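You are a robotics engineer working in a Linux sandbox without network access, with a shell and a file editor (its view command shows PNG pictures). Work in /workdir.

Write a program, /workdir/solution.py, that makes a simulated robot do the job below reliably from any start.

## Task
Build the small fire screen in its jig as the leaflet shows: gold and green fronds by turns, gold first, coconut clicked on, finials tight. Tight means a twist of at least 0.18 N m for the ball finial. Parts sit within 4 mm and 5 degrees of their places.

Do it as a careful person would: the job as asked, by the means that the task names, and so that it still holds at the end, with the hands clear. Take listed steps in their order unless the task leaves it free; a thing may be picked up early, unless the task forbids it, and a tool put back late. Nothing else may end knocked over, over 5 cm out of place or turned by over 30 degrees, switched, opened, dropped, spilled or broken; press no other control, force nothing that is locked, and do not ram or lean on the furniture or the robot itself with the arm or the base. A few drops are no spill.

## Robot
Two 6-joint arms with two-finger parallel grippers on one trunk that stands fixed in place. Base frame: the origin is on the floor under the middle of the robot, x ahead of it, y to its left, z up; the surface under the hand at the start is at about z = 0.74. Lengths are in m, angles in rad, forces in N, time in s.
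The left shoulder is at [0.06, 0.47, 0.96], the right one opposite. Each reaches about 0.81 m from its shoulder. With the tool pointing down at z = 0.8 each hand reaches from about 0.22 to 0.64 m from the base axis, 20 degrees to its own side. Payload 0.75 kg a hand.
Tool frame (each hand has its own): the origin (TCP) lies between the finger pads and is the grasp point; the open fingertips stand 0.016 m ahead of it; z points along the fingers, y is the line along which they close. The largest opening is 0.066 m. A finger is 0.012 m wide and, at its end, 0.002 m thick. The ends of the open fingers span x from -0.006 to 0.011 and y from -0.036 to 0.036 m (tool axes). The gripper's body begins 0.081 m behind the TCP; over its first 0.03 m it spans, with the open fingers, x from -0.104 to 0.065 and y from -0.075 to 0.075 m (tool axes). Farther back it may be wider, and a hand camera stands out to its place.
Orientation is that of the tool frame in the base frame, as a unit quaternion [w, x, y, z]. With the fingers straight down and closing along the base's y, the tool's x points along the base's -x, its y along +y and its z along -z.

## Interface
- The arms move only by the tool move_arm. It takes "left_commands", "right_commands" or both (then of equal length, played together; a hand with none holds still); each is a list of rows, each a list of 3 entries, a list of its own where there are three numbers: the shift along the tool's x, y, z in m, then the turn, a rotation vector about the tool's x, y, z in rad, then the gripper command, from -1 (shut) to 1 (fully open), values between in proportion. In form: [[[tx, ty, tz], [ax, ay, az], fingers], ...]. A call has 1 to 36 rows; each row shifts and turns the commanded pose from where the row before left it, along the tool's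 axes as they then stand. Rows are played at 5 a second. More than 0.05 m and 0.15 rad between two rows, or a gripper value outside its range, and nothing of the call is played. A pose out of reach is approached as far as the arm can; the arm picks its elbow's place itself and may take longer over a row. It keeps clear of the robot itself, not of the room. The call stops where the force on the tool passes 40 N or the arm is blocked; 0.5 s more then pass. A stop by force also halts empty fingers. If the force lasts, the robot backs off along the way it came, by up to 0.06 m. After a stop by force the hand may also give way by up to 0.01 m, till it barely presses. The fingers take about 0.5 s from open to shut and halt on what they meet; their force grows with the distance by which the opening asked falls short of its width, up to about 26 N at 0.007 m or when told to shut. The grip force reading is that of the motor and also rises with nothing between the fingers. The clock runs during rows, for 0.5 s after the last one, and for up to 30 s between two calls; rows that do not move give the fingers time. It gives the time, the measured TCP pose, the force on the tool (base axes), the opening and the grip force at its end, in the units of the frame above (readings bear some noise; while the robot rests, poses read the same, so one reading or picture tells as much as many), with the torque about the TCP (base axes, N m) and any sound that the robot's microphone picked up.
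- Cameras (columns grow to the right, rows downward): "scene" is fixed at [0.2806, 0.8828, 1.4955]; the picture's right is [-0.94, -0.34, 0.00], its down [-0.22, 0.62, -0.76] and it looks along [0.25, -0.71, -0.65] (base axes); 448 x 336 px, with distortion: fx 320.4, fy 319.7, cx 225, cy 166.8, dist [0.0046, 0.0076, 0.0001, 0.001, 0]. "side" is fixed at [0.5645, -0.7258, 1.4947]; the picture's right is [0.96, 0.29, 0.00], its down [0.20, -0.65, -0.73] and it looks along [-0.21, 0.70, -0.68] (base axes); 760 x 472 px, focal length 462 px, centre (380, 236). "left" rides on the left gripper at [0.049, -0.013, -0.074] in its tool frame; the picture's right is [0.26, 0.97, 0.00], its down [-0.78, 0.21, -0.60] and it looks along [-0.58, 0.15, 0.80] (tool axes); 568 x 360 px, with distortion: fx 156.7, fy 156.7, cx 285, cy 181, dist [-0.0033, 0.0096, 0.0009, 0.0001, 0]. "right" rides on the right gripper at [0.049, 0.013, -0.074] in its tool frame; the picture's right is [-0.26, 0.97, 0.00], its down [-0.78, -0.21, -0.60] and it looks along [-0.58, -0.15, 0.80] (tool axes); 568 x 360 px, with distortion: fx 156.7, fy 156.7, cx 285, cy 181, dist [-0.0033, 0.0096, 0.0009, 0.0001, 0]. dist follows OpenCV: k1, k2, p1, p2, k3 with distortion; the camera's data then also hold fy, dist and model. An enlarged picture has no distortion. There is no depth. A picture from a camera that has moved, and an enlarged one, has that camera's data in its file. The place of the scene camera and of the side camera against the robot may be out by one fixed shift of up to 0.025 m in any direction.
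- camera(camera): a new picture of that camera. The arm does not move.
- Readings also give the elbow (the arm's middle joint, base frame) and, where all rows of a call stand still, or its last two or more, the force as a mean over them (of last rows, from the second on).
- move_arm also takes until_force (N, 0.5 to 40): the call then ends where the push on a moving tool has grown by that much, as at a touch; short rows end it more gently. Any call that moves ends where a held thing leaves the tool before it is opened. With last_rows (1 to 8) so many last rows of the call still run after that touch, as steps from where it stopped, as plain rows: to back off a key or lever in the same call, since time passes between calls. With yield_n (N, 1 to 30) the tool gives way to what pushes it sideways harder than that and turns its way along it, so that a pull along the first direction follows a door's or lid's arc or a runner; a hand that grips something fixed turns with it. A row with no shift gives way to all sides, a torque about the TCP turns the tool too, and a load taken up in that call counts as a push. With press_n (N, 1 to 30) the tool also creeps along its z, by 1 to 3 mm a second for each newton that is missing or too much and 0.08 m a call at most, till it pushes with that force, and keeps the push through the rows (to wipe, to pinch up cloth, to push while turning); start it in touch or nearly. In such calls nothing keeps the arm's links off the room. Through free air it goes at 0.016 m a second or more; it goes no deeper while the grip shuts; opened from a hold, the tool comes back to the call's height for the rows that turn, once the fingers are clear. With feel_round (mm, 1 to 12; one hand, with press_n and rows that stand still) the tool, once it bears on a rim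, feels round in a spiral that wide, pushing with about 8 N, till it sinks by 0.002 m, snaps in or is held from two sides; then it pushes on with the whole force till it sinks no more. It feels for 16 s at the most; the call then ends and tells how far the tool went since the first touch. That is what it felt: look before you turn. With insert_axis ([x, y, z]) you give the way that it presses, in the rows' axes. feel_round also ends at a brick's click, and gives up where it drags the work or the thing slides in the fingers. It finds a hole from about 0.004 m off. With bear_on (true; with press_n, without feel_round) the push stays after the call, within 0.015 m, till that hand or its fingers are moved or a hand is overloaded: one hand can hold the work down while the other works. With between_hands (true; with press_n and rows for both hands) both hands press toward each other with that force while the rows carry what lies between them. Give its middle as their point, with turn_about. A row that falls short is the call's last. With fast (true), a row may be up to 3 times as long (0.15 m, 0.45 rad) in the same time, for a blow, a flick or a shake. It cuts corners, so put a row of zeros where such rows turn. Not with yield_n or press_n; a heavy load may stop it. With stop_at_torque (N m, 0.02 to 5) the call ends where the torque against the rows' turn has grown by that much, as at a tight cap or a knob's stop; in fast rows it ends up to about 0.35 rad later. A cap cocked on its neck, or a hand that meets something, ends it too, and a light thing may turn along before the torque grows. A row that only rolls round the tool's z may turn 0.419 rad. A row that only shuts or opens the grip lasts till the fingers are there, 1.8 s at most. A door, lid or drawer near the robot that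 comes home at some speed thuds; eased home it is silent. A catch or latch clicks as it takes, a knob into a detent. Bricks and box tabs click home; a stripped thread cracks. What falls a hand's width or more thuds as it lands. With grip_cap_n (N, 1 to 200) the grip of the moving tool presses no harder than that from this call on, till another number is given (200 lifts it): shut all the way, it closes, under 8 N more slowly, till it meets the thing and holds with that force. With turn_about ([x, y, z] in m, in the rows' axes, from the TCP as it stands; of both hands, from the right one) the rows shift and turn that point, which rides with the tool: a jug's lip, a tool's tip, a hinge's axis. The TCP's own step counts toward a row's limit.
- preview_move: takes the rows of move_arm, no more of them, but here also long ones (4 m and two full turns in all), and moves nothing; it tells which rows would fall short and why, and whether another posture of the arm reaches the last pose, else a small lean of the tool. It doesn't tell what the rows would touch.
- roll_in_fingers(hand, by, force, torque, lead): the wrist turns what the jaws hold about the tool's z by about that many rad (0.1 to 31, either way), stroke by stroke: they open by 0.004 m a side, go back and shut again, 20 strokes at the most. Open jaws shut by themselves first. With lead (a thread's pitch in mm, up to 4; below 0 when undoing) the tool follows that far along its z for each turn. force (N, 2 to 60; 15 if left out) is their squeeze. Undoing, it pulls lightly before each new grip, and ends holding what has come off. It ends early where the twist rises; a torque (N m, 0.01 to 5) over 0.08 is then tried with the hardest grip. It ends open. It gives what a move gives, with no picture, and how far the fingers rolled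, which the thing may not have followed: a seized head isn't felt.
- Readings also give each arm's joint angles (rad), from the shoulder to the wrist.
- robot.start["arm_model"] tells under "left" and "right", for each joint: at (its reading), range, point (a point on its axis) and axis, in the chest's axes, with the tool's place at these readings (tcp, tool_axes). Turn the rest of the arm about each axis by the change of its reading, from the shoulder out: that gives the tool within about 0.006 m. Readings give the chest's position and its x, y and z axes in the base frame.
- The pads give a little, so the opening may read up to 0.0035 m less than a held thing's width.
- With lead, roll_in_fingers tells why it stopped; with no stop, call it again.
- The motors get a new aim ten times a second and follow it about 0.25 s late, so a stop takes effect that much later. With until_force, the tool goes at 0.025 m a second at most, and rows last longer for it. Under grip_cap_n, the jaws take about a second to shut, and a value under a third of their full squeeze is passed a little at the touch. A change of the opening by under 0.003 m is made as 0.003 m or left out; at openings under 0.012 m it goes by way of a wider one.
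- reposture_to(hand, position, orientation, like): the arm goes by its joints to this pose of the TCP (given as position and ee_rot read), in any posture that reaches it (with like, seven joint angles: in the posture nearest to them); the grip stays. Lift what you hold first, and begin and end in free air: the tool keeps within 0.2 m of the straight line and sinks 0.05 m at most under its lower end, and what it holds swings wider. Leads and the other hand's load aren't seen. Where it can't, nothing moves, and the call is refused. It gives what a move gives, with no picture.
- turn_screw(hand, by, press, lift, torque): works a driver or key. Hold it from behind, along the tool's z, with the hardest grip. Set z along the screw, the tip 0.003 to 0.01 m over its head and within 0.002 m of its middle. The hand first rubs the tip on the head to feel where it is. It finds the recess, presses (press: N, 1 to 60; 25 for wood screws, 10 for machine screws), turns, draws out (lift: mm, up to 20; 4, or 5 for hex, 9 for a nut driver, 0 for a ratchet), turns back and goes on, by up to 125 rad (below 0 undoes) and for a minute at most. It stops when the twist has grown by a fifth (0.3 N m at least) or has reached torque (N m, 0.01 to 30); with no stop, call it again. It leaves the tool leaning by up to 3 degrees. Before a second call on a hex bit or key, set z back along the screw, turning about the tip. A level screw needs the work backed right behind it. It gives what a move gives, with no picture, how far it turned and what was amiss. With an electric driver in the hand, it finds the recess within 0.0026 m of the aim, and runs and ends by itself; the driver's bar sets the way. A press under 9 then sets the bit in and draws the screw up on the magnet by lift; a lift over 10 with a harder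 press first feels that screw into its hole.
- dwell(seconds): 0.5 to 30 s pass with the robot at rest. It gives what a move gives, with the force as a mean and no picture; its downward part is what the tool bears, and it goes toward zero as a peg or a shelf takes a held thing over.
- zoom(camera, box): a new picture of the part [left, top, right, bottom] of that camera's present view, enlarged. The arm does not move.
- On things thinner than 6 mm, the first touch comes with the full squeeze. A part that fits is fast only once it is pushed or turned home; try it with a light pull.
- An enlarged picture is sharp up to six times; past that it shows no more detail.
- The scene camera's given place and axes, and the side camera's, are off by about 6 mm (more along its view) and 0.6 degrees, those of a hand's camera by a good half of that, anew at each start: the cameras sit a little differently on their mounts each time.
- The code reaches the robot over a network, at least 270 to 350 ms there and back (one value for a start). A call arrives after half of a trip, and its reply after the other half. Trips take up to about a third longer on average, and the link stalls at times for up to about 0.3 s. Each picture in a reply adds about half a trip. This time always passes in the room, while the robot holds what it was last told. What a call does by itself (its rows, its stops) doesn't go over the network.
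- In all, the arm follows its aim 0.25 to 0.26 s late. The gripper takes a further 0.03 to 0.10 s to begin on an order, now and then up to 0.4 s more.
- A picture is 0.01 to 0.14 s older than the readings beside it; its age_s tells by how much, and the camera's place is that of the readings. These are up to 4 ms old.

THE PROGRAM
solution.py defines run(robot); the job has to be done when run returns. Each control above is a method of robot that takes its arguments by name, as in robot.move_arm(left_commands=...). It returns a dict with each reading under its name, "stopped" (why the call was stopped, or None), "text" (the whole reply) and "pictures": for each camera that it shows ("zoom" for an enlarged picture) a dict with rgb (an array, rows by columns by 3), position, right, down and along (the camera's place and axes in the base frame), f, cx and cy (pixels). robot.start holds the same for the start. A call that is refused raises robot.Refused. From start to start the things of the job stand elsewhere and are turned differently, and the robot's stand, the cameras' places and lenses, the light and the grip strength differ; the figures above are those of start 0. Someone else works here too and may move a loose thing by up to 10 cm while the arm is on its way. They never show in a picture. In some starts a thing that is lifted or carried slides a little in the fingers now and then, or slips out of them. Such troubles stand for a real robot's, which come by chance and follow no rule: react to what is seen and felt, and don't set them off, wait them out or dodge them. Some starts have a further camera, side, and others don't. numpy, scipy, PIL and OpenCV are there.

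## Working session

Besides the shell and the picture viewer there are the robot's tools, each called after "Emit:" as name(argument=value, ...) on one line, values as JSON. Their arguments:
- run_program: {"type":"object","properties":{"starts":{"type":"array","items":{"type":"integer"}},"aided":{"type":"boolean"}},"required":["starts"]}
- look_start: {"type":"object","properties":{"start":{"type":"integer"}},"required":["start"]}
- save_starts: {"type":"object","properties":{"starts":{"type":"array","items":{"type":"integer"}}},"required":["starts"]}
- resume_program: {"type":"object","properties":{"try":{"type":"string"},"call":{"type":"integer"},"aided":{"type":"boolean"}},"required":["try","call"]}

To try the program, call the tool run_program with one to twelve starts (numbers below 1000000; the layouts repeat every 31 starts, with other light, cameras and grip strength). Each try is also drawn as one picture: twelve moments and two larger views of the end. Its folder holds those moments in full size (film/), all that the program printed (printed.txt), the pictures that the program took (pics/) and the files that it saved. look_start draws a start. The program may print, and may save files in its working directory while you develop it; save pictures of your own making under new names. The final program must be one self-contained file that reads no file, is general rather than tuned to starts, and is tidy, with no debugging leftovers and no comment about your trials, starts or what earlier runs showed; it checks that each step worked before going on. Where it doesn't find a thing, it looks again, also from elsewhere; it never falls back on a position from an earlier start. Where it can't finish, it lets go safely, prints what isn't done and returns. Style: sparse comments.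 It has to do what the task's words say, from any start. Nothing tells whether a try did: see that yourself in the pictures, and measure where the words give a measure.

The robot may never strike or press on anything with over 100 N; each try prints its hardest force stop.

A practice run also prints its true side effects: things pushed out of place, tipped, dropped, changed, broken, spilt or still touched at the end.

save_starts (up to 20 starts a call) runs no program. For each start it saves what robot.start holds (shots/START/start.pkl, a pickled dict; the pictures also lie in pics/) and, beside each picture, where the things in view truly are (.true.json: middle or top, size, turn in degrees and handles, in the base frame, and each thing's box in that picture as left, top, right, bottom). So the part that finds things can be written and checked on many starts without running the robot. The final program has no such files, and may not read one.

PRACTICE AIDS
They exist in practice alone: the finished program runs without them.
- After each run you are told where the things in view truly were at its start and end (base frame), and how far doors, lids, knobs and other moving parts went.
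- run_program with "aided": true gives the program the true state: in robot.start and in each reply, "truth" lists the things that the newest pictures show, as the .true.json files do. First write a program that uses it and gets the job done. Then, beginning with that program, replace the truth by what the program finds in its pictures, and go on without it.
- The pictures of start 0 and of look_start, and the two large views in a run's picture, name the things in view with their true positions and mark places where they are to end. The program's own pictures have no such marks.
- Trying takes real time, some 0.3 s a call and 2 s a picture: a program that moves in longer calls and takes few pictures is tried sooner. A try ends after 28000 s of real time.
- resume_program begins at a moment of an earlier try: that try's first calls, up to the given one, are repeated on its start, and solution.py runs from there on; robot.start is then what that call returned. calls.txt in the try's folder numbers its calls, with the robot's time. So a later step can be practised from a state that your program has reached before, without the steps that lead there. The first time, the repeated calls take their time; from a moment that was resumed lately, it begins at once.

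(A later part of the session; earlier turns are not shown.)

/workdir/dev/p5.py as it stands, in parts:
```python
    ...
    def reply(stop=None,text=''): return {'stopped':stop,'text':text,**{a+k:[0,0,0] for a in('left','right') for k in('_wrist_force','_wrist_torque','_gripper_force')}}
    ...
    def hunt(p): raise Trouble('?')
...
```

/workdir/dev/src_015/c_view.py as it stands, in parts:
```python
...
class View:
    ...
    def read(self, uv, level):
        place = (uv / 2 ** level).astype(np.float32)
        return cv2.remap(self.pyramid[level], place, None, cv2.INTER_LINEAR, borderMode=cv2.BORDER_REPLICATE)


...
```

```bash
cd /workdir; cat src/j_sight.py src/k_fitting.py
```

```text
# ---------------------------------------------------------------- looking

class Sight:
    """Takes pictures and keeps the scene in step with them."""

    def __init__(self, robot, scene, motion):
        self.robot, self.scene, self.motion, self.arms = robot, scene, motion, motion.arms
        self.lenses, self.hands, self.doubted = {}, {arm.name: arm for arm in self.arms}, set()
        for name, picture in robot.start['pictures'].items():
            slot = None if name in self.hands else scene.belief.add(camera_pose(picture), doubt(0.6, 14))
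            self.lenses[name] = View(picture, name, Frame(scene.belief, None, slot), [])

    def frame(self, camera):
        return self.hands[camera].camera if camera in self.hands else self.lenses[camera].frame

    def robot_solids(self):
        return [solid for arm in self.arms for solid in arm.solids]

    def picture(self, camera, X=None):
        """A picture, enlarged to frame the points X if they are given."""
        lens, frame = self.lenses[camera], self.frame(camera)
        uv = np.array([(0, 0), lens.size]) if X is None else np.clip(lens.project(apply(inv(frame.pose), X)), 0, lens.size)
        half = np.clip((np.ptp(uv, axis=0) / lens.size).max() / 2, 1 / 12, 1 / 2) * lens.size
        middle = np.clip((uv.min(0) + uv.max(0)) / 2, half, lens.size - half)
        reply = self.robot.zoom(camera=camera, box=[int(round(v)) for v in (*(middle - half), *(middle + half))])
        view = View(reply['pictures']['zoom'], camera, frame, self.robot_solids())
        view.cast = lens.cast
        for arm in self.arms:
            arm.pictured = True
        return view

    def visible(self, camera, body):
        """The share of a body that nothing else hides from a camera."""
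        lens, C, X = self.lenses[camera], self.frame(camera).pose, apply(body.pose, body.dots)
        others = as_solids([b for b in self.scene.known() if b is not body] + self.robot_solids())
        clear = first_hits(others, C[:3, 3], unit(X - C[:3, 3]))[0] > norm(X - C[:3, 3])
        return np.mean(clear & lens.inside(lens.project(apply(inv(C), X))))

    def best_cameras(self, body):
        """The cameras that see a body, each next one adding the most to those before it."""
        gains, known, order = {}, 0.03 * np.eye(3), []
        for camera, lens in self.lenses.items():
            share, line = self.visible(camera, body), body.middle - self.frame(camera).pose[:3, 3]
            if share > 0.15:
                gains[camera] = share ** 2 * (np.eye(3) - np.outer(unit(line), unit(line))) / (1 + 400 * norm(line) / lens.f)
        while gains:
            order.append(max(gains, key=lambda c: np.linalg.det(known + gains[c])))
            known = known + gains.pop(order[-1])
        return order

    def close_ups(self, cameras, X, margin):
        X = (X[:, None] + margin * np.concatenate([np.eye(3), -np.eye(3)])).reshape(-1, 3)
        return [self.picture(camera, X) for camera in cameras]

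    def check(self, part, slack, count=2, hosts=(), around=(), starts=(np.eye(4),)):
        """Measures a part anew, which may have shifted by slack (degrees, mm); false if it is not seen there."""
        scene, bodies, cameras, views = self.scene, [part], self.best_cameras(part), []
        X = np.concatenate([apply(M, part.dots) for M in (part.pose, *around)])
        if isinstance(part.parent, Body):
            hosts = [*hosts, part.parent]
        elif not hosts:
            fixtures = [b for b in scene.known() if not isinstance(b, Part)]
            hosts = sorted(fixtures, key=lambda b: norm(b.middle - part.middle))[:2]
        for host in hosts:
            while isinstance(host, Body) and host not in bodies:
                host.loosen(host.wobble)
                bodies, host = bodies + [host], host.parent
        bodies += [f for arm in self.arms for f in arm.fingers if norm(arm.tool.pose[:3, 3] - part.middle) < 0.2]
        state, trials, arm = scene.belief.state(), [], next((arm for arm in self.arms if arm.held is part), None)

        def attempt(start, *widths):
            scene.belief.restore(state)
            scene.belief.values[part.slot] = start @ part.local
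            for k in widths:
                part.loosen(k ** 2 * doubt(*slack, shift(*part.balance)))
                matches = scene.fit(views, bodies, 24 * k)
            show(scene, views, part, matches, state)  #dev
            share, length = matches[part]
            trials.append((share * (length > 80), scene.belief.state(), matches))
            return trials[-1][0] > 0.7

        views += self.close_ups(cameras[:count], X, 0.015)
        if not max(attempt(start, 1) for start in starts):
            views += self.close_ups(cameras[count:], X, 0.03)
            trials.clear()
            pivots = [turn_about(a * DEG * EY, 8 * MM * EZ) for a in ((0, 15, -15, 35, -35, 60, -60) if arm else (0,))]
            any(attempt(*start) for start in [(np.eye(4), 1)] + [(pivot, 4, 1) for pivot in pivots])
        share, outcome, matches = max(trials, key=lambda trial: trial[0])
        scene.belief.restore(outcome if share > 0.55 else state)
        self.cast_doubt({b: m for b, m in matches.items() if b is not part})
        return share > 0.55

    def cast_doubt(self, matches):
        self.doubted |= {b for b, (share, length) in matches.items()
                         if isinstance(b, Body) and b.name not in ('jig', 'easel') and share < 0.42 and length > 300}

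    def inspect(self, parts):
        """Looks over the whole of what is built."""
        X = np.concatenate([apply(part.pose, part.dots) for part in parts])
        for part in parts:
            part.loosen(9 * part.wobble)
        matches = self.scene.fit(self.close_ups(self.lenses, X, 0.02), [self.scene.jig, *parts])
        note('inspect', [round(float(m[0]), 2) for m in matches.values()])  #dev
        self.cast_doubt(matches)

    def tour(self):
        """Pictures of the whole table from the hands' lookouts and the fixed cameras."""
        views = []
        for poses in zip(*[lookouts(arm.side) for arm in self.arms]):
            self.motion.sweep([arm.solve(T, 1) for arm, T in zip(self.arms, poses)])
            views += [self.picture(camera) for camera in self.hands]
        return views + [self.picture(camera) for camera in self.lenses if camera not in self.hands]

    def search(self, body, clues):
        """Looks closely at the places where the clues suggest that a loose thing lies."""
        scene, body.found = self.scene, False
        for M, _ in scene.guesses(body, clues):
            body.put(scene.ground, M, 0)
            views = self.close_ups(self.best_cameras(body)[:3], body.middle[None], body.shape.reach + 0.03)
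            if views:
                scene.find(body, scene.clues(views), 0.65, 150, [shift(*body.middle[:2], TABLE_Z) if body.stands else M])
            if body.found:
                for c in clues:
                    c.add(as_solids([body]))
                return

    def areas(self, spots, radius):
        """Enlarged pictures of these stretches of the table, from each camera that faces them."""
        return [view for spot in spots for camera, lens in self.lenses.items()
                if lens.inside(lens.project(apply(inv(self.frame(camera).pose), spot)))
                for view in self.close_ups([camera], spot + radius * np.array([EX, EY, -EX, -EY]), 0.03)]

    def relocate(self, rack):
        """Finds a rack that may have been shifted."""
        state, rack.found = self.scene.belief.state(), False
        self.search(rack, self.scene.clues(self.areas([np.append(rack.middle[:2], TABLE_Z)], 0.26)))
        if not rack.found:
            self.scene.belief.restore(state)
        rack.found = True

    def hunt(self, part, last):
        """Seeks a lost part near its last place, then all over the table, then from other sides."""
        scene = self.scene
        table = apply(scene.jig.pose, [(x, y, 0) for x in (-0.17, 0.07) for y in (-0.5, -0.25, 0, 0.25, 0.5)])
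        part.found = False
        for stage in range(0 if in_workspace(last) else 1, 4):
            for arm in self.arms:
                if stage < 2 or arm.held:
                    self.motion.park(arm)
                else:
                    self.motion.travel(arm, lookouts(arm.side)[stage - 2])
            self.search(part, scene.clues(self.areas(table if stage else [last], max(0.14, part.shape.reach + 0.05))))
            if part.found:
                return
        raise Trouble(f'the {part.name} cannot be found')

    def survey(self):
        """Calibrates cameras and arms, and finds everything on the table."""
        scene = self.scene
        self.motion.sweep([arm.q - (0, 0.25, 0, 0, 0, 0) for arm in self.arms], 1)
        views = self.tour()
        for camera, lens in self.lenses.items():
            own = [view for view in views if view.camera == camera]
            lens.cast = colour_cast(np.concatenate([table_pixels(view) for view in own]))
            for view in own:
                view.cast = lens.cast
            for view in own[:3] if camera in self.hands else ():
                scene.fit([view], [f for f in view.robot if f.parent is view.frame.parent and f.shape in FINGERS])
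        fixtures = [b for b in scene.bodies if not isinstance(b, Part)]
        scene.register(views, fixtures[:2])
        clues = scene.clues(views)
        for body in fixtures:
            if not body.found:
                scene.find(body, clues, 0.35 if body.name == 'easel' else 0.55, 500)
        state = scene.belief.state()
        matches = scene.fit(views, scene.known(), shrink=0.1)
        scene.belief.restore(state)
        note('survey', {b.name: round(float(m[0]), 2) for b, m in matches.items()})  #dev
        for body, (share, _) in matches.items():
            body.found = share > 0.3
        for part in scene.bodies:
            if isinstance(part, Part) and not part.known:
                self.search(part, clues)
# ---------------------------------------------------------------- fitting

HOVER = 3 * MM
SNUG, TIGHT = 0.12, 0.2  # N m
LEANS = np.arange(-4, 10.1, 0.25) * DEG


class Fitting:
    """Slides the part that an arm holds into its seat."""

    def __init__(self, job, seat, leg):
        self.job, self.motion, self.seat, self.arm, self.part = job, job.motion, seat, leg.arm, leg.arm.held
        self.hosts, self.bend = [host.part for host in seat.hosts], np.sign(leg.q_to[4])
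        self.spin = pose(rz(yaw_of(inv(seat.pose()) @ leg.target)))

    @property
    def height(self):
        return self.seat.misfit(self.part.pose)[0]

    def tool_for(self, M):
        """The tool pose that gives the part this pose, leaning no more than reach and an overloaded shoulder demand."""
        arm, height = self.arm, self.seat.misfit(M)[0]
        lead = self.part.lead(arm.grip, -4.5 * DEG * np.clip((self.seat.depth - height) / 0.012, 0, 1))
        T = pose(ry(-LEANS) @ M[:3, :3], M[:3, 3]) @ self.spin @ lead @ inv(self.part.local)
        q = arm.solve(T, self.bend)
        reserve = 1.5 * DEG * arm.overloaded(q[LEANS == 0]) * np.clip(height / self.seat.depth, 0, 1)
        rise = arm.overloaded(arm.q) * np.maximum(arm.q[1] - q[:, 1], 0)
        k = np.argmin(np.abs(LEANS - reserve) + 3 * rise + 3 * np.maximum(0.02 - leeway(q), 0))
        if LEANS[k]: note('    lean', round(LEANS[k] / DEG, 2), arm.overloaded(q[k]), q[k])  #dev
        return T[k]

    def tool_at(self, height):
        return self.tool_for(self.seat.pose(height))

    def look(self, slack, count=2, around=()):
        self.job.require(self.part, slack, count, self.hosts, around)

    def seated(self, within=None):
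        note('  misfit', np.array(self.seat.misfit(self.part.pose)) / (MM, MM, DEG), miss(self.part.pose, self.seat.pose() @ self.spin))  #dev
        return self.seat.fits(self.part.pose, within)

    def partway(self):
        """Whether a part that has stalled is far enough in to be let go and gripped anew."""
        return self.seated(max(self.seat.depth / 2, self.seat.depth - 0.014))

    def run(self, begun):
        seat = self.seat
        seat.visits = seat.visits + 1 if begun else 1
        if not np.all(np.less(seat.misfit(self.part.pose), (seat.depth + 0.03, 0.02, 20 * DEG))):
            self.arrive()
        for attempt in range(3):
            if attempt or not begun:
                self.hover()
            if self.enter() or self.partway():
                return self.finish()
            for height in np.arange(self.height, seat.depth + HOVER, 7 * MM):
                self.motion.glide(self.arm, [self.tool_at(height + 7 * MM)], 0.005, push=3)
        raise Trouble(f'the {self.part.name} does not go in')

    def arrive(self):
        seat, moves = self.seat, self.seat.approach()
        self.motion.travel(self.arm, self.tool_for(moves[-1] @ seat.pose()), self.bend)
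        for stretch in [moves[2:-1], moves[:2]] if len(moves) > 1 else [moves[:0]]:
            self.look((1.5, 1), 3, [seat.pose() @ self.spin])
            if len(stretch):
                self.motion.glide(self.arm, [self.tool_for(move @ seat.pose()) for move in stretch[::-1]])
                self.arm.settle(0.35)

    def hover(self):
        arm, seat = self.arm, self.seat
        self.motion.glide(arm, [self.tool_at(seat.depth + k * HOVER) for k in (2, 1)])
        arm.settle(0.5)
        self.look((0.5, 0.3), 2, [seat.pose(seat.depth - 0.01) @ self.spin])
        self.motion.home_in(arm, lambda: self.tool_at(seat.depth + HOVER), self.part.local[:3, 3])

    def shake(self, force):
        keyed, M = len(self.seat.spins) == len(self.hosts) == 1, self.seat.pose(self.height - MM)
        shakes = [pose(rz(3 * DEG * np.sin(1.5 * a) * keyed), 1.5 * MM * rz(a) @ EX) for a in np.linspace(0, 4 * np.pi, 13)]
        self.motion.glide(self.arm, M @ np.array(shakes + [np.eye(4)]) @ inv(M) @ self.tool_for(M), 0.005, push=-force)

    def lower(self, level, slack):
        """Lowers the part to this height, shaking it where it stalls; true if it is then seen within slack of it."""
        arm, depth, stalls = self.arm, self.seat.depth, 0
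        for _ in range(14):
            before = self.height
            sunk = max(depth - before, 0)
            if stalls:
                self.shake(2 + 3 * stalls)
            else:
                T = self.tool_at(max(depth - 1.5 * sunk - 5 * MM, level))
                self.motion.glide(arm, [T], 0.005, push=-3 * (sunk > 2 * MM and level < 0.01))
            note('  level', stalls, round(self.height * 1e3, 1))  #dev
            stalls = stalls + 1 if before - self.height < min(3 * MM, 0.5 * (before - level)) else 0
            if self.height < level + MM + 2 * MM * stalls or stalls > 1:
                self.motion.glide(arm, [self.tool_at(self.height)])
                self.look((1.5, 1))
                if self.seated(level + slack + 0.7 * MM * stalls):
                    return True
                if stalls > 2 or self.height < level:
                    break
        return False

    def enter(self):
        return self.lower(0, (1.5 + 2 * self.part.cocks) * MM)

    def release(self):
        self.part.attach(self.hosts[0], doubt(1, 0.7))
        self.arm.held, self.part.sunk, self.part.wobble = None, self.seat.depth, doubt(0.3, 0.15)

    def finish(self):
        self.release()
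        self.job.let_go(self.arm, self.part)
        self.look((1 + 2 * self.part.cocks, 0.7))
        if not self.seated():
            raise Trouble(f'the {self.part.name} does not sit in its place')


class Clicking(Fitting):
    """Presses the coconut on, no harder than it takes to snap."""

    def partway(self):
        return False

    def enter(self):
        self.motion.heard = ''
        if self.lower(2 * MM, 1.5 * MM):
            for force in (10, 14, 18, 22, 26):
                if not self.snapped():
                    self.motion.glide(self.arm, [self.tool_at(self.height - 0.5 * MM)] * 2, push=-force)
            self.motion.glide(self.arm, [self.tool_at(self.height)])
        return self.snapped()

    def snapped(self):
        return 'snap' in self.motion.heard or 'click' in self.motion.heard


def panel_lean(job):
    """Measures how far the panel's top edge lies behind the line between the uprights."""
    panel, top = job.seat('panel').part or job.loose('panel')[0], job.seat('plain rail')
    starts = [turn_about(a * DEG * EY, panel.local[:3, 3]) for a in (0, 1.5, -1.5, 3.2, -3.2)]
    job.require(panel, (0.7, 0.7), 3, [host.part for host in top.hosts], (), starts)
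    lean = apply(inv(top.pose()) @ panel.pose, 0.2 * EZ)[0]
    note('  panel lean', round(lean * 1e3, 1))  #dev
    return lean


class Standing(Fitting):
    """Stands the panel against the near wall of its channel, where it leans least."""

    def tool_at(self, height):
        bias = np.interp(self.seat.depth - height, (0.004, 0.014), (0, -3.5 * MM))
        return self.tool_for(shift(bias) @ self.seat.pose(height))

    def finish(self):
        self.release()
        self.job.let_go(self.arm, self.part)
        if abs(panel_lean(self.job)) > 6 * MM + self.job.planner.daring or not self.seated():
            self.job.dare_more()
            raise Trouble('the panel does not stand straight')


class Capping(Fitting):
    """Lowers the top rail, swerving so that its channel catches the leaning panel."""
    lean = 0.0

    def partway(self):
        return False

    def tool_at(self, height):
        swerve = self.lean * np.interp(height, (0.003, 0.009), (0, 1))
        aside = np.clip(swerve, -3.5 * MM, 3.5 * MM)
        roll = np.clip((aside - swerve) / 0.014, -9 * DEG, 9 * DEG)
        return self.tool_for(self.seat.pose(height) @ shift(aside) @ turn_about(roll * EY, 3 * MM * EZ))

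    def enter(self):
        lean, self.lean = panel_lean(self.job), 0.0
        if abs(lean) > 9.5 * MM:
            self.job.seat('panel').part = None
            raise Trouble('the panel leans too far for the top rail')
        if not self.lower(0.019, 3 * MM):
            return False
        self.lean = lean
        self.motion.glide(self.arm, [self.tool_at(0.018)], 0.003)
        down = self.lower(0.007, 3 * MM) and self.lower(0, 1.5 * MM)
        self.lean = 0.0
        return down and abs(panel_lean(self.job)) < 5 * MM


class Screwing(Fitting):
    """Sets a finial on its thread and turns it stroke by stroke, the hand circling about the upright's axis."""

    def arc(self, T):
        """The turns about the seat's axis that the hand can make from this pose, in clockwise order."""
        arm, M, angles = self.arm, self.seat.pose(), np.arange(120, -121, -6) * DEG
        poses = M @ pose(rz(angles)) @ inv(M) @ T
        q, solids = arm.solve(poses, self.bend), self.job.planner.solids(self.part)
        clear = hand_gap(solids, poses[:, None], np.full(len(q), opening_for(arm.grip.width)), 0.01)
        clear = np.minimum(clear, gap(solids, *arm_balls(*arm.links(q)[:2]), 0.01))
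        free = leeway(arm.solve(np.array([poses, shift(z=0.02) @ poses, poses @ shift(z=-BACK_OFF)]), self.bend)).min(0)
        good = (free > 0.05) & (clear > 4 * MM) & (np.abs(np.gradient(q, axis=0)).max(1) < 0.4) | (angles == 0)
        stretch = np.cumsum(~good)
        return angles[good & (stretch == stretch[angles == 0])]

    def circle(self, angles, height):
        return self.seat.pose(height) @ pose(rz(angles)) @ self.grasp

    def hover(self):
        self.grasp = self.spin @ inv(self.part.local)
        angles = self.arc(self.circle(0, 0))
        self.motion.glide(self.arm, self.circle(angles[angles >= 0][::-1], self.seat.depth + 3 * HOVER))
        self.spin = pose(rz(angles[0])) @ self.spin
        super().hover()

    def enter(self):
        if self.height > self.seat.depth + MM:
            self.motion.glide(self.arm, [self.tool_at(self.seat.depth - 4 * MM)], 0.005)
            self.shake(3)
            self.look((1.5, 1))
        return self.seated(self.seat.depth + MM)

    def stroke(self, angles, **options):
        """Turns the finial through these angles and goes back with open fingers; gives the twist, or None after a stop."""
        arm, motion = self.arm, self.motion
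        if not arm.held:
            motion.home_in(arm, lambda: self.circle(angles[0], self.height))
            motion.set_fingers(arm, 0)
        try:
            reply = motion.glide(arm, self.circle(angles, self.height), push=-4, **options)
            note('stroke', len(angles) * 6 - 6, options, round(arm.width * 1e3, 1), reply[arm.name + '_gripper_force'], reply[arm.name + '_wrist_torque'][2], bool(reply['stopped']))  #dev
        finally:
            if arm.held:
                self.release()
            motion.set_fingers(arm, opening_for(arm.grip.width))
        poses = self.circle(self.angles, self.height)
        motion.glide(arm, poses[norm(rotvec(inv(poses) @ arm.tool.pose)).argmin()::-1])
        arm.settle(0.35)
        return None if reply['stopped'] else reply[arm.name + '_wrist_torque'][2]

    def tighten(self):
        """Long strokes run the finial down. A stop makes the wrist spring back, so short strokes without one end the work."""
        idle, hard, short = [0.09], [], 0
        self.stroke(self.angles[self.angles <= 0], stop_at_torque=TIGHT)
        for k in range(int(45 * np.pi / max(np.ptp(self.angles), 1))):
            if k % 6 == 0:
                self.look((1, 1.5))
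                if not self.seated(self.seat.depth + 2 * MM):
                    break
            twist = self.stroke(self.angles[:7]) if short else self.stroke(self.angles, stop_at_torque=SNUG + 0.03)
            excess = np.inf if twist is None else twist - np.median(idle)
            if excess < SNUG:
                idle, short = idle + [twist], max(short - 1, 0)
                continue
            hard, short = hard + [excess] * (short > 0), 2
            if twist and (np.sum(np.greater(hard, TIGHT)) > 1 or len(hard) > 7):
                return True
        return False

    def finish(self):
        self.grasp = self.spin @ inv(self.part.local)
        self.angles = self.arc(self.circle(0, 0))
        tight = self.tighten()
        self.job.let_go(self.arm, self.part)
        self.look((1, 1.5))
        if not (tight and self.seated(4.5 * MM)):
            raise Trouble('the finial is not screwed down tight')


FITTINGS = {'coconut': Clicking, 'panel': Standing, 'plain rail': Capping, 'finial': Screwing}
```

```bash
cd /workdir; cat dev/p5.py; cat dev/p4.py; cat dev/main.py dev/cfg.py; cat dev/dbg.py | head -120
```

```text
"kinematic run: perfect tracking, no pictures"
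from p1 import *
import lib,traceback
def getworld(n):
    if '_' not in n: return world(n)
    from rp import at_ck
    n,k=(n+'@0').split('@')[:2]; return at_ck(n.replace('_','_start'),int(k))
def kin(J,only,log):
    M=J.motion; clock=[0]; want=[0]
    def reply(stop=None,text=''): return {'stopped':stop,'text':text,**{a+k:[0,0,0] for a in('left','right') for k in('_wrist_force','_wrist_torque','_gripper_force')}}
    def play(paths,opening=None,**o):
        clock[0]+=.2*max(map(len,paths.values()))+.9
        for a,p in paths.items():
            if opening is not None: a.width=a.opening=opening
            setq(a,p[-1])
        M.heard+=' click'
        if o and log[-1][:1]!='~': log.extend(['','~%d'%(6*max(map(len,paths.values())))])
        return reply('torque' if 'stop_at_torque' in o else None)
    def call(control,**k):
        if 'like' in k: a=J.sight.hands[k['hand']]; setq(a,np.delete(k['like'],2)*a.signs); clock[0]+=3
        return reply()
    def fingers(a,o,f=0): a.opening=o; a.width=o or want[0]; setq(a,a.q); clock[0]+=1.5; return reply()
    take=J.take
    def take2(part,leg,l): want[0]=leg.grip.width; log.append(leg.arm.name[0].upper()+{'fit':'','lay down':'_','hand over':'>','keep':'k'}[leg.kind]); take(part,leg,l)
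    def press(a,f):
        if a.held and a.held.name=='coconut': setq(a,a.solve(shift(z=-J.seats[12].misfit(a.held.pose)[0])@a.tool.pose))
        M.heard+=' click'; return reply()
    def check(p,*a,**k):
        if p.name=='finial' and isinstance(p.parent,Body): p.put(p.parent,at(z=227.5),doubt(1,1))
        clock[0]+=2; return True
    M.play,M.call,M.set_fingers,M.press,J.take,J.sight.check=play,call,fingers,press,take2,check
    M.robot.reposture_to=M.robot.move_arm=M.robot.dwell=None
    def hunt(p): raise Trouble('?')
    J.sight.hunt=hunt; lib.print=lambda e:log.append('!'+str(e).replace('the ','')[:28]+'!')
    out=[]
    for seat in [None]+J.seats:
        name=seat.name if seat else 'clear'; t=time.time(); log.clear()
        if not only or any(o in name for o in only):
            J.planner.daring=0.
            for _ in range(8):
                try: J.fill(seat) if seat else J.clear_jig()
                except Trouble as e: lib.print(e)
                ok=seat.part if seat else J.jig_clear
                if ok: break
            if len([l for l in log if l[:1] not in '~'])>2 or not ok or time.time()-t>8: out.append(''.join(w[:2] for w in name.split()[:2])+':'+''.join(log)+('' if ok else ' FAIL')+(f'({time.time()-t:.0f}s)' if time.time()-t>8 else ''))
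        if seat and not seat.part:
            for a in J.arms: a.held=None; a.width=.066; setq(a,a.solve(lookouts(a.side)[-1],1))
            part=[b for b in J.scene.bodies if b.name==seat.name and b not in[s.part for s in J.seats]][0]
            h=seat.hosts[0].part; part.put(h,inv(h.pose)@seat.pose(),doubt(.1,.1)); part.found=True; seat.part=part
    return ' '.join(out)+f' sim {clock[0]:.0f}'
if __name__=='__main__':
  ns=[a for a in sys.argv[1:] if a[0].isdigit()]
  for n in ns:
    J=getworld(n); NOTE[0]=print if len(ns)==1 else lambda *a:0; t=time.time()
    try: print(n,J.scene.jig.pose[:2,3],kin(J,[a for a in sys.argv[1:] if not a[0].isdigit()],[]),'cpu',round(time.time()-t),flush=True)
    except Exception: print(n," ".join(traceback.format_exc()[-300:].split()))
"why is a plan dear: p4.py world seat-index"
from p5 import *
import lib
def prep(n,k):
    J=getworld(n); S=J.scene
    for seat in [s for s in J.seats[:k] if not s.part]:
        part=[b for b in S.bodies if b.name==seat.name and b not in[s.part for s in J.seats]][0]
        h=seat.hosts[0].part; part.put(h,inv(h.pose)@seat.pose(),doubt(.1,.1)); part.found=True; seat.part=part
    return J
def report(J,st,label,names,top=3):
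    P=J.planner; G=st.grips
    for k in (0,1):
        tot=np.where(G.arm==k,st.cost.min(1)+G.cost,np.inf); n0=np.isfinite(tot).sum(); g=np.argsort(tot)[:min(n0,1500)]
        if n0>1500: g=np.random.permutation(np.flatnonzero(np.isfinite(tot)))[:1500]
        if not n0: print(label,'LR'[k],'unreachable'); continue
        g,i=st.best(g); st.checked[g[0],i[0]]=False; st.check(g,i); c=st.cost[g,i]+G.cost[g]; o=np.argsort(c)[:top]
        print(label,'LR'[k],'reach',n0,'ok',np.isfinite(c).sum(),'/',len(g),end=' ')
        for j in o:
            if np.isfinite(c[j]): T=st.poses[i[j]]@G.pose[g[j]]; print(f'| {c[j]:.1f} at',np.round(G.point[g[j]]*1e3).astype(int),'z',T[:3,2],f'lee {leeway(st.q[g[j],i[j]]):.2f}',end=' ')
        if np.isfinite(c).sum()<5:
            T=st.sweep(st.poses[i]@G.pose[g])[:300]; print({nm:int((hand_gap([s],T,opening_for(G.width[g][:300]),.004)<=0).sum()) for s,nm in zip(st.solids,names) if (hand_gap([s],T,opening_for(G.width[g][:300]),.004)<=0).any()},end='')
        print()
if __name__=='__main__':
  for a in sys.argv[1:]:
    n,k=a.split(':'); k=int(k); J=prep(n,k); seat=J.seats[k]; P=J.planner
    for part in [b for b in J.scene.bodies if b.name==seat.name and b not in[s.part for s in J.seats]]:
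        print('==',n,part.name,'mid',np.round(apply(inv(J.scene.jig.pose),part.middle)*1e3),'y',part.pose[:3,1],'z',part.pose[:3,2]); G=P.grips(part); sol=P.solids(part); names=[b.name for b in J.scene.known() if b is not part]+['room']
        w=P.way_out(part,sol); report(J,Station(P,part,G,part.pose[None],w,sol),f'src{np.round(w[-1,:3,3]*1e3)}',names,2)
    report(J,Station(P,part,G,seat.targets(),seat.way(),sol),'goal',names,2)
from lib import *
from rec import Rec
import traceback
def run(robot):
    r=Rec(robot); NOTE[0]=r.log; cnt=[0]
    def name(): cnt[0]+=1; return f'look_{r.n:04d}_{cnt[0]}.jpg'
    SHOW[0]=name
    cfg={}; exec(open('/workdir/dev/cfg.py').read(),globals(),cfg)
    here=os.path.basename(os.getcwd()); key=lambda d:np.round(np.concatenate([d['left_joint angles'],d['right_joint angles']]),3)
    if r.start['time_s']>0:
        fs=glob.glob(f'/workdir/runs/*_start{r.num}*/ck_*.pkl'); f=min(sorted(fs)[::-1],key=lambda f:round(abs(float(f.split('_')[-1][:-4])-r.start['time_s']),1))
        d=pickle.load(open(f,'rb')); r.log('resume',f,r.start['time_s']); r.start=d['start']; r.n=d['n']
        for p in r.start['pictures'].values(): p['rgb']=np.zeros(p['shape'],np.uint8)
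        J=Job(r); restore(J,d['snap'])
    else: J=Job(r)
    start={k:v for k,v in r.start.items() if k!='pictures'}; start['pictures']={c:{**{k:v for k,v in p.items() if k!='rgb'},'shape':p['rgb'].shape} for c,p in r.start['pictures'].items()}
    def ck(label):
        if r.lastname in('zoom','camera'): J.motion.call(r.dwell,seconds=.5)
        pickle.dump(dict(start=start,n=r.n,snap=snapshot(J)),open(f'ck_{r.n}_{r.time:.1f}.pkl','wb')); r.log('=====' if label else '--',label,'call',r.n)
    import lib; lib.checkpoint=ck; lib.REC=r
    try: cfg['go'](J,r,ck)
    except Exception: r.log('CRASH',traceback.format_exc()[-900:])
def go(J,r,ck):
    try: J.assemble() if J.scene.jig.found else J.build()
    except Trouble as t: r.log('TROUBLE',t)
    J.wind_up(); r.log('END',[s.name for s in J.seats if not s.part][:1])
"dev helpers that the #dev lines call"
np.set_printoptions(suppress=True,linewidth=200,precision=2)
SHOW=[None]
def miss(A,B): return f'{np.round((A[:3,3]-B[:3,3])*1e3,1)}mm {np.round(rotvec(A[:3,:3]@B[:3,:3].T)/DEG,1)}deg'
def describe(leg):
    g=leg.grip; t=lambda q:round(np.arccos(-arm_links(q)[2][2,2])/DEG)
    return f'{leg.kind} {leg.arm.name} at {np.round(g.point*1e3).astype(int).tolist()} tilt {t(leg.q_from)}>{t(leg.q_to)} lee {leeway(leg.q_from):.2f} {leeway(leg.q_to):.2f} q4 {leg.q_from[4]:.1f} {leg.q_to[4]:.1f}'
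def show(scene,views,part,matches,state):
    new=scene.belief.values; M=part.pose; scene.belief.values=state[0]; M0=part.pose; scene.belief.values=new
    note('look',part.name,[v.camera for v in views],miss(M,M0),' '.join(f'{getattr(b,"name","f")[:9]}:{m[0]:.2f}/{m[1]:.0f}' for b,m in matches.items() if m[1]>0))
    if SHOW[0] and views and any(m[1] for m in matches.values()):
        seen,like=scene.last; ims=[]; k=0; P={}
        for v,_,p,_ in seen: p.like=like[k:k+len(p)]; k+=len(p); P.setdefault(v,[]).append(p)
        for v in views:
            if v in P: p=Rows.join(P[v]); ims.append(draw(v,p,1,p.like>.1))
            else: ims.append(v.rgb[:,:,::-1])
        cv2.imwrite(SHOW[0](),tile([cv2.resize(i,(568,353),interpolation=cv2.INTER_AREA) if i.shape[1]>600 else i for i in ims],2),[1,88])
def snapshot(J):
    S=J.scene; ix=lambda b:None if b is None else 'ground' if b is S.ground else S.bodies.index(b) if b in S.bodies else 'tool'
    return dict(clear=J.jig_clear,belief=S.belief.state(),bodies=[(ix(b.parent),b.found,getattr(b,'sunk',0),b.wobble) for b in S.bodies],seats=[ix(s.part) for s in J.seats],
      casts={c:l.cast for c,l in J.sight.lenses.items()},
      arms=[({k:getattr(a,k,None) for k in 'play_slots opening sense q commanded width grip'.split()},ix(a.held)) for a in J.arms])
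def restore(J,d):
    S=J.scene; S.belief.restore(d['belief']); ob=lambda i:None if i is None else S.ground if i in('ground','tool') else S.bodies[i]
    for b,(p,b.found,b.sunk,b.wobble) in zip(S.bodies,d['bodies']): b.parent=ob(p)
    J.jig_clear=d.get('clear',any(d['seats']))
    for s,i in zip(J.seats,d['seats']): s.part=ob(i)
    for c,l in J.sight.lenses.items(): l.cast=d['casts'][c]
    for a,(v,h) in zip(J.arms,d['arms']):
        a.__dict__.update(v); a.held=ob(h); setq(a,a.q)
def setq(a,q):
    a.q=q; a.read({a.name+'_joint angles':np.insert(q*a.signs,2,0),a.name+'_position':arm_links(q)[2][:3,3]+a.shoulder,a.name+'_grip_width':a.width})
def track(paths,reply):
    import inspect
    with open('track.pkl','ab') as f:
        for a,p in paths.items(): pickle.dump(dict(arm=a.name,want=p[-1],q=a.q,sense=a.sense,push=a.push.copy(),held=a.held and a.held.name,F=reply[a.name+'_wrist_force'],T=reply[a.name+'_wrist_torque'],by=[sys._getframe(k).f_code.co_name for k in(2,3)],n=len(p),cmd=a.commanded),f)
def sounds(reply): return ' '.join(l for l in reply['text'].split('\n') if not re.match('left|right|chest|time_s|stops so|$',l) and 'picture' not in l)[:110]
```

```bash
cd /workdir; cat src/e_arm.py; cat dev/lib.py
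```

```text
# ---------------------------------------------------------------- arms

UPPER_ARM, ELBOW_OFFSET, FOREARM, HAND = 0.30585, 0.19595, 0.3, 0.19974
LOWEST = np.array([-3.05, -1.81, 0.04, -3.05, -1.83, -3.05])
HIGHEST = np.array([3.05, 1.22, 3.1, 3.05, 2.19, 3.05])
SOFTNESS = np.array([2.4, 2.42, 2.23, 11.4, 6.4, 20.0]) * 1e-3  # rad per N m
LINK_WEIGHTS = [(7.75, (0, 0, 0.208, 1)), (7.26, (0, 0, 0.186, 1)), (7.85, (-0.01, 0, -0.115, 1))]
LIFT_LIMIT = 11.7  # N m of load beyond which the shoulder can be lowered but not raised
WIDE_OPEN, FULL_GRIP = 0.066, 200
PLAY = doubt(0.2, 0.7)
FINGERS = [Shape([s.at(R=np.diag([1, side, 1])) for s in finger_shape()]) for side in (1, -1)]
PALM = Shape(palm_shape())
LINK = Shape([rod(ROBOT, 48, -45, 320, n=8, weight=0)])


def arm_links(q):
    """Poses of upper arm, forearm and tool as seen from the shoulder."""
    q = np.moveaxis(q, -1, 0)
    upper, fore = rz(q[0]) @ ry(q[1] + ELBOW_OFFSET), rz(q[0]) @ ry(q[1] + q[2])
    tool = fore @ rz(q[3]) @ ry(q[4]) @ rz(q[5])
    elbow = UPPER_ARM * upper[..., 2]
    return pose(upper), pose(fore, elbow), pose(tool, elbow + FOREARM * fore[..., 2] + HAND * tool[..., 2])


def joint_twists(q):
    """Axis and moment of each joint, one per row."""
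    upper, fore, tool = arm_links(q)
    elbow, wrist = fore[:3, 3], apply(tool, -HAND * EZ)
    axes = np.array([EZ, upper[:3, 1], upper[:3, 1], fore[:3, 2], fore[:3, :3] @ rz(q[3])[:, 1], tool[:3, 2]])
    return np.column_stack([axes, cross([0 * EZ, 0 * EZ, elbow, wrist, wrist, wrist], axes)])


def joint_torques(twists, point, force):
    return twists @ np.concatenate([cross(point, force), force])


def arm_angles(T, bend):
    """Joint angles for tool poses as seen from the shoulder, with the wrist bent to the side given by bend."""
    wrist = T[..., :3, 3] - HAND * T[..., :3, 2]
    d = np.clip(norm(wrist), 0.05, UPPER_ARM + FOREARM - 1e-9)
    lean = np.arctan2(norm(wrist[..., :2]), wrist[..., 2])
    upper = lean - np.arccos((UPPER_ARM ** 2 + d * d - FOREARM ** 2) / (2 * UPPER_ARM * d)) - ELBOW_OFFSET
    fore = lean + np.arccos((FOREARM ** 2 + d * d - UPPER_ARM ** 2) / (2 * FOREARM * d))
    waist = np.arctan2(wrist[..., 1], wrist[..., 0])
    W = np.swapaxes(rz(waist) @ ry(fore), -1, -2) @ T[..., :3, :3]
    angles = (waist, upper, fore - upper, np.arctan2(bend * W[..., 1, 2], bend * W[..., 0, 2]),
              bend * np.arccos(np.clip(W[..., 2, 2], -1, 1)), np.arctan2(bend * W[..., 2, 1], -bend * W[..., 2, 0]))
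    return np.stack(np.broadcast_arrays(*angles), -1)


def leeway(q):
    """How far the joints are from their limits, a straight elbow and a straight wrist."""
    limits = np.minimum(q - LOWEST, HIGHEST - q).min(-1)
    return np.minimum(limits, np.minimum(0.6 * (q[..., 2] - ELBOW_OFFSET - 0.2), np.abs(q[..., 4]) - 0.2))


def shoulder_load(q, weight, point):
    """Torque on the shoulder from the arm and from a weight at this point of the tool's frame."""
    links = arm_links(q)
    moment = sum(w * M[..., :2, :] @ centre for (w, centre), M in zip(LINK_WEIGHTS, links))
    moment = moment + weight * ((links[2][..., :2, :3] @ point[..., None])[..., 0] + links[2][..., :2, 3])
    return moment[..., 0] * np.cos(q[..., 0]) + moment[..., 1] * np.sin(q[..., 0])


class Joints(Frame):
    def __init__(self, parent, slot, q):
        super().__init__(parent.belief, parent, slot)
        self.q, self.offsets, self.cached = q, None, None

    def current(self):
        if self.offsets is not self.belief.values[self.slot]:
            self.offsets = self.belief.values[self.slot]
            self.cached = arm_links(self.q + self.offsets)[2], joint_twists(self.q + self.offsets).T
        return self.cached

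    @property
    def local(self):
        return self.current()[0]

    def own_rates(self):
        return adjoint(self.parent.pose) @ self.current()[1]


class Arm:
    """Relates readings to true poses, and wanted joint angles to the commands that give them."""

    def __init__(self, belief, name, start):
        self.belief, self.name, self.side = belief, name, 1 if name == 'left' else -1
        self.signs = np.array([-self.side, 1, 1, -self.side, 1, -self.side])
        self.shoulder = np.array([0.06, 0.47 * self.side, 0.96])
        s = self.side
        mount = pose(square_up([[0.257 * s, -0.7756, -0.5767], [0.9664, 0.206 * s, 0.153 * s], [0, -0.5966, 0.8025]]),
                     (0.0485, -0.013 * s, -0.0737))
        self.base = Frame(belief, None, belief.add(pose(p=self.shoulder), doubt(0.3, 4)))
        self.offsets = belief.add(np.zeros(6), np.diag(np.square([0.015, 0.015, 0.015, 0.033, 0.033, 0.033])))
        self.mount = belief.add(mount, doubt(0.5, (3.5, 3.5, 6)))
        self.play_slots = [belief.add(np.eye(4), PLAY) for _ in range(7)]
        self.held, self.pictured, self.opening = None, False, WIDE_OPEN
        self.sense, self.push = np.zeros(6), np.zeros(6)
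        self.q = self.angles(start)
        self.read(start)
        self.commanded = self.command_for(self.q)

    def angles(self, reply):
        """The coarse joint readings, refined by the finer position reading."""
        q = np.delete(reply[self.name + '_joint angles'], 2) * self.signs
        tip, twists = arm_links(q)[2][:3, 3], joint_twists(q)
        J = twists[:, 3:] + cross(twists[:, :3], tip)
        return q + J @ np.linalg.solve(J.T @ J + 0.04 * np.eye(3), reply[self.name + '_position'] - self.shoulder - tip)

    def read(self, reply):
        belief, q, old = self.belief, self.angles(reply), self.play_slots[0]
        travel = np.abs(q - self.q) @ [2, 2, 2, 1, 1, 1]
        if travel > 0.012:
            if self.pictured:
                self.play_slots, self.pictured = self.play_slots[1:] + [old], False
            belief.fade(old, self.play_slots[0], np.exp(-0.02 - 0.25 * travel), PLAY)
        self.q, self.width = q, reply[self.name + '_grip_width']
        self.tool = Frame(belief, Joints(self.base, self.offsets, q), self.play_slots[0])
        self.camera = Frame(belief, self.tool, self.mount)
        self.fingers = [Frame(belief, self.tool, offset=shift(y=side * self.width / 2), shape=shape)
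                        for side, shape in zip((1, -1), FINGERS)]
        self.solids = self.fingers + [Frame(belief, self.tool, offset=np.eye(4), shape=PALM)]
        self.solids += [Frame(belief, None, offset=M, shape=LINK) for M in self.links(q)[:2]]
        if self.held:
            self.held.parent = self.tool

    def links(self, q):
        upper, fore, tool = (self.base.pose @ M for M in arm_links(q + self.belief.values[self.offsets]))
        return upper, fore, tool @ self.tool.local

    def solve(self, T, bend=None):
        """The readings at which the tool truly has these poses."""
        offsets = self.belief.values[self.offsets]
        bend = np.sign(self.q[4] + offsets[4]) if bend is None else bend
        return arm_angles(inv(self.base.pose) @ T @ inv(self.tool.local), bend) - offsets

    def overloaded(self, q):
        weight, point = (self.held.weight, apply(self.held.local, self.held.balance)) if self.held else (0, EZ)
        return shoulder_load(q, weight, point) > LIFT_LIMIT

    def command_for(self, q):
        """The pose to command so that the soft joints come to rest at q despite weight, friction and the push."""
        links, twists = arm_links(q), joint_twists(q)
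        tool, tip = links[2], links[2][:3, 3]
        weights = [(w, M[:3] @ centre, last) for (w, centre), M, last in zip(LINK_WEIGHTS, links, (1, 2, 5))]
        if self.held:
            weights.append((self.held.weight, apply(tool @ self.held.local, self.held.balance), 5))
        load = sum(joint_torques(twists, point, -w * EZ) * (np.arange(6) <= last) for w, point, last in weights)
        load = load - joint_torques(twists, tip, self.push[3:]) - twists[:, :3] @ self.push[:3]
        friction = (np.array([2.8, 3.2, 2.7, 3.2, 3.7, 2.8]) + [0, 1.45, 1.1, 0, 0, 0] * np.abs(load)) * 1e-3
        return arm_links(q - SOFTNESS * load - [0, 0.0012, 0, 0, 0, 0] + self.sense * friction)[2]

    def rows(self, path, openings):
        rows, last = [], self.q
        for q, opening in zip(path, openings):
            self.sense, last = np.clip(self.sense + (q - last) / 0.0003, -1, 1), q
            step = inv(self.commanded) @ self.command_for(q)
            step = blend(np.eye(4), step, 1 / max(1, norm(step[:3, 3]) / 0.0495, norm(rotvec(step)) / 0.149))
            rows.append([step[:3, 3].tolist(), rotvec(step).tolist(), float(np.clip(2 * opening / WIDE_OPEN - 1, -1, 1))])
            self.commanded, self.opening = self.commanded @ step, opening
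        return rows

    def settle(self, trust):
        """Corrects the commanded pose, which is only reckoned, by where the free arm has come to rest."""
        self.commanded = blend(self.commanded, self.command_for(self.q), trust)


def paced(corners, pace):
    """Joint angles, one set per row, along straight joint moves with the tool going about pace a row."""
    path = []
    for a, b in zip(corners[:-1], corners[1:]):
        T = arm_links(np.linspace(a, b, 9))[2]
        steps = inv(T[:-1]) @ T[1:]
        turn = min(0.125, 5 * pace)
        count = max(8 * norm(steps[:, :3, 3]).max() / pace, 8 * norm(rotvec(steps)).max() / turn, np.abs(b - a).max() / 0.16)
        path += list(np.linspace(a, b, int(count) + 2)[1:])
    before = path[-2] if len(path) > 1 else corners[0]
    return [0.7 * corners[0] + 0.3 * path[0], *path[:-1], 0.25 * before + 0.75 * path[-1], path[-1]]
import os
os.environ['OPENBLAS_NUM_THREADS']='1'
import glob,pickle,json,re,time,sys
NOTE=[print]
def checkpoint(label): pass
def note(*a): NOTE[0](*a)
for _f in sorted(glob.glob('/workdir/src/[a-y]_*.py')): exec(compile(open(_f).read(),_f,'exec'))
from ms import tile,rect
exec(open('/workdir/dev/dbg.py').read()); del run
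def calls(run):
    out=[];f=open(f'/workdir/runs/{run}/calls.pkl','rb')
    try:
        while 1: out.append(pickle.load(f))
    except EOFError: pass
    files=sorted([x for x in glob.glob(f'/workdir/runs/{run}/pics/*.png') if '/000_' not in x],key=lambda s:int(s.split('/')[-1].split('_')[0]))
    k=0;last=None
    for c in out:
        if 'left_position' in c['r']: last=c['r']
        c['last']=last
        if c['name'] in('zoom','camera') and k<len(files): c['file']=files[k];k+=1
    return out
def getview(c):
    p=dict(list(c['r']['pictures'].values())[0]); p['rgb']=np.ascontiguousarray(cv2.imread(c['file'])[:,:,::-1])
    return mkview(p,c['kw']['camera'])
def mkview(p,cam):
    p=dict(p)
    if 'dist' in p:
        K=np.array([[p['f'],0,p['cx']-.5],[0,p['fy'],p['cy']-.5],[0,0,1]]);K2=K.copy();K2[1,1]=p['f']
        p['rgb']=cv2.undistort(p['rgb'],K,np.array(p['dist']),None,K2)
    v=View(p,cam); v.p=p; return v
def draw(view,p,scale=1,good=None):
    im=cv2.resize(view.rgb[:,:,::-1],None,fx=scale,fy=scale,interpolation=cv2.INTER_CUBIC)
    for k,u in enumerate(p.uv):
        x,y=np.round((u+.5)*scale-.5).astype(int)
        col=((0,255,0) if p.rim[k] else (255,255,0)) if good is None or good[k] else (255,0,255)
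        if 0<=y<im.shape[0] and 0<=x<im.shape[1]: im[y:y+2,x:x+2]=col
    return im
def planar(x,y,yaw,z=TABLE_Z): return pose(rz(yaw),(x,y,z))
def from_truth(tr):
    "rack poses from the true part places"
    g=lambda n:[t for t in tr if t['name']==n]; c=lambda n:np.array(g(n)[0]['centre'])
    out={}
    yaw=(g('plain copper rail')[0]['yaw']+90)*DEG
    out['rail_rack']=planar(*c('plain copper rail')[:2],yaw)@shift(.045)
    for col,sg in(('gold',1),('green',-1)):
        yaw=np.median([t['yaw']+90 for t in tr if col in t['name']])*DEG
        out[col+'_rack']=planar(*c(f'arching {col} frond')[:2],yaw)@shift(-.035,-sg*.047)
    u=g('copper upright'); out['foot_rack']=planar(*np.mean([t['centre'][:2] for t in u],0),(u[0]['yaw']+90)*DEG)
    out['panel_rack']=planar(*c('brass mesh panel')[:2],g('brass mesh panel')[0]['yaw']*DEG)
    return out
```

```bash
cd /workdir; python - <<'E'
s=open('dev/p5.py').read()
s=s.replace("""        if o and log[-1][:1]!='~': log.extend(['','~%d'%(6*max(map(len,paths.values())))])
        return reply('torque' if 'stop_at_torque' in o else None)""","""        if o and log[-1][:1]!='~': log.extend(['','~%d'%(6*max(map(len,paths.values())))])
        r=reply('torque' if 'stop_at_torque' in o else None)
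        for a in('left','right'): r[a+'_wrist_torque']=[0,0,.4]
        return r""")
s=s.replace("def hunt(p): raise","def hunt(p,l): raise")
open('dev/p5.py','w').write(s)
E
cat dev/rp.py; time dev/kin
```

```text
"offline state from a run's checkpoint"
from lib import *
from p1 import Fake
def at_ck(run,k=0):
    f=sorted(glob.glob(f'/workdir/runs/{run}/ck_*.pkl'),key=lambda f:int(f.split('_')[-2]))[k]; d=pickle.load(open(f,'rb'))
    r=Fake(run); r.start=d['start']
    for p in r.start['pictures'].values(): p['rgb']=np.zeros(p['shape'],np.uint8)
    J=Job(r); restore(J,d['snap']); J.cs={c['n']:c for c in r.cs}; return J
def view_of(J,n,move=True):
    c=J.cs[n]; cam=c['kw']['camera']
    if move:
        for a in J.arms: a.read(c['last']); a.pictured=True
    p=dict(c['r']['pictures']['zoom']); p['rgb']=np.ascontiguousarray(cv2.imread(c['file'])[:,:,::-1])
    v=View(p,cam,J.sight.frame(cam),J.sight.robot_solids()); v.cast=J.sight.lenses[cam].cast; return v
def body(J,name,k=0): return [b for b in J.scene.bodies if b.name==name][k]
31 [0.54 0.12]  sim 1155 cpu 53
32 [0.59 0.02] argo:L>RkLk!no grip brings arching gold !RkLkRkLkRk FAIL(27s) rigo:!no grip brings rising gold f!!no grip brings rising gold f!L>RkLkRkLkRkL(36s) upgo:!no grip brings upright gold !!no grip brings upright gold !L>RkL(21s) pa:L!panel does not stand straigh!!no grip brings panel to its !!no grip brings panel to its !R>!no clear path for right arm!!no clear path for right arm!!no clear path for right arm!!no clear path for right arm!!no clear path for right arm! FAIL(55s) sim 1432 cpu 177
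33 [0.54 0.01] upgo:L>RkLkRkL(22s) sim 1219 cpu 67
34 [0.53 0.1 ]  sim 1105 cpu 55
35 [0.59 0.05] argr:!no grip brings arching green!R>LkRk!no grip brings arching green!!no grip brings arching green!!no grip brings arching green!LkRk FAIL(36s) upgo:L>RkLkRkLkRkL(25s) pa:L!panel does not stand straigh!!no grip brings panel to its !!no grip brings panel to its !!no grip brings panel to its !!no grip brings panel to its !!no grip brings panel to its !!no grip brings panel to its !!no grip brings panel to its ! FAIL(54s) sim 1352 cpu 155
36 [0.54 0.11]  sim 1139 cpu 46
37 [0.54 0.12]  sim 1131 cpu 49
38 [0.54 0.16] fo:R_L(9s) sim 1174 cpu 47
39 [0.54 0.11] fo:!no grip brings foot to its p!!no grip brings foot to its p!R_L>R(8s) argr:R>LkRk!no grip brings arching green!LkRk!no grip brings arching green!L(30s) sim 1327 cpu 92
40 [0.54 0.22] drgr:R>LkR sim 1156 cpu 43
41 [0.58 0.11] rigo:!no grip brings rising gold f!L>RkL(14s) sim 1231 cpu 65
42 [0.54 0.11] argr:R>LkR(11s) sim 1169 cpu 59
real	9m15.986s
user	14m49.818s
sys	0m14.186s
```

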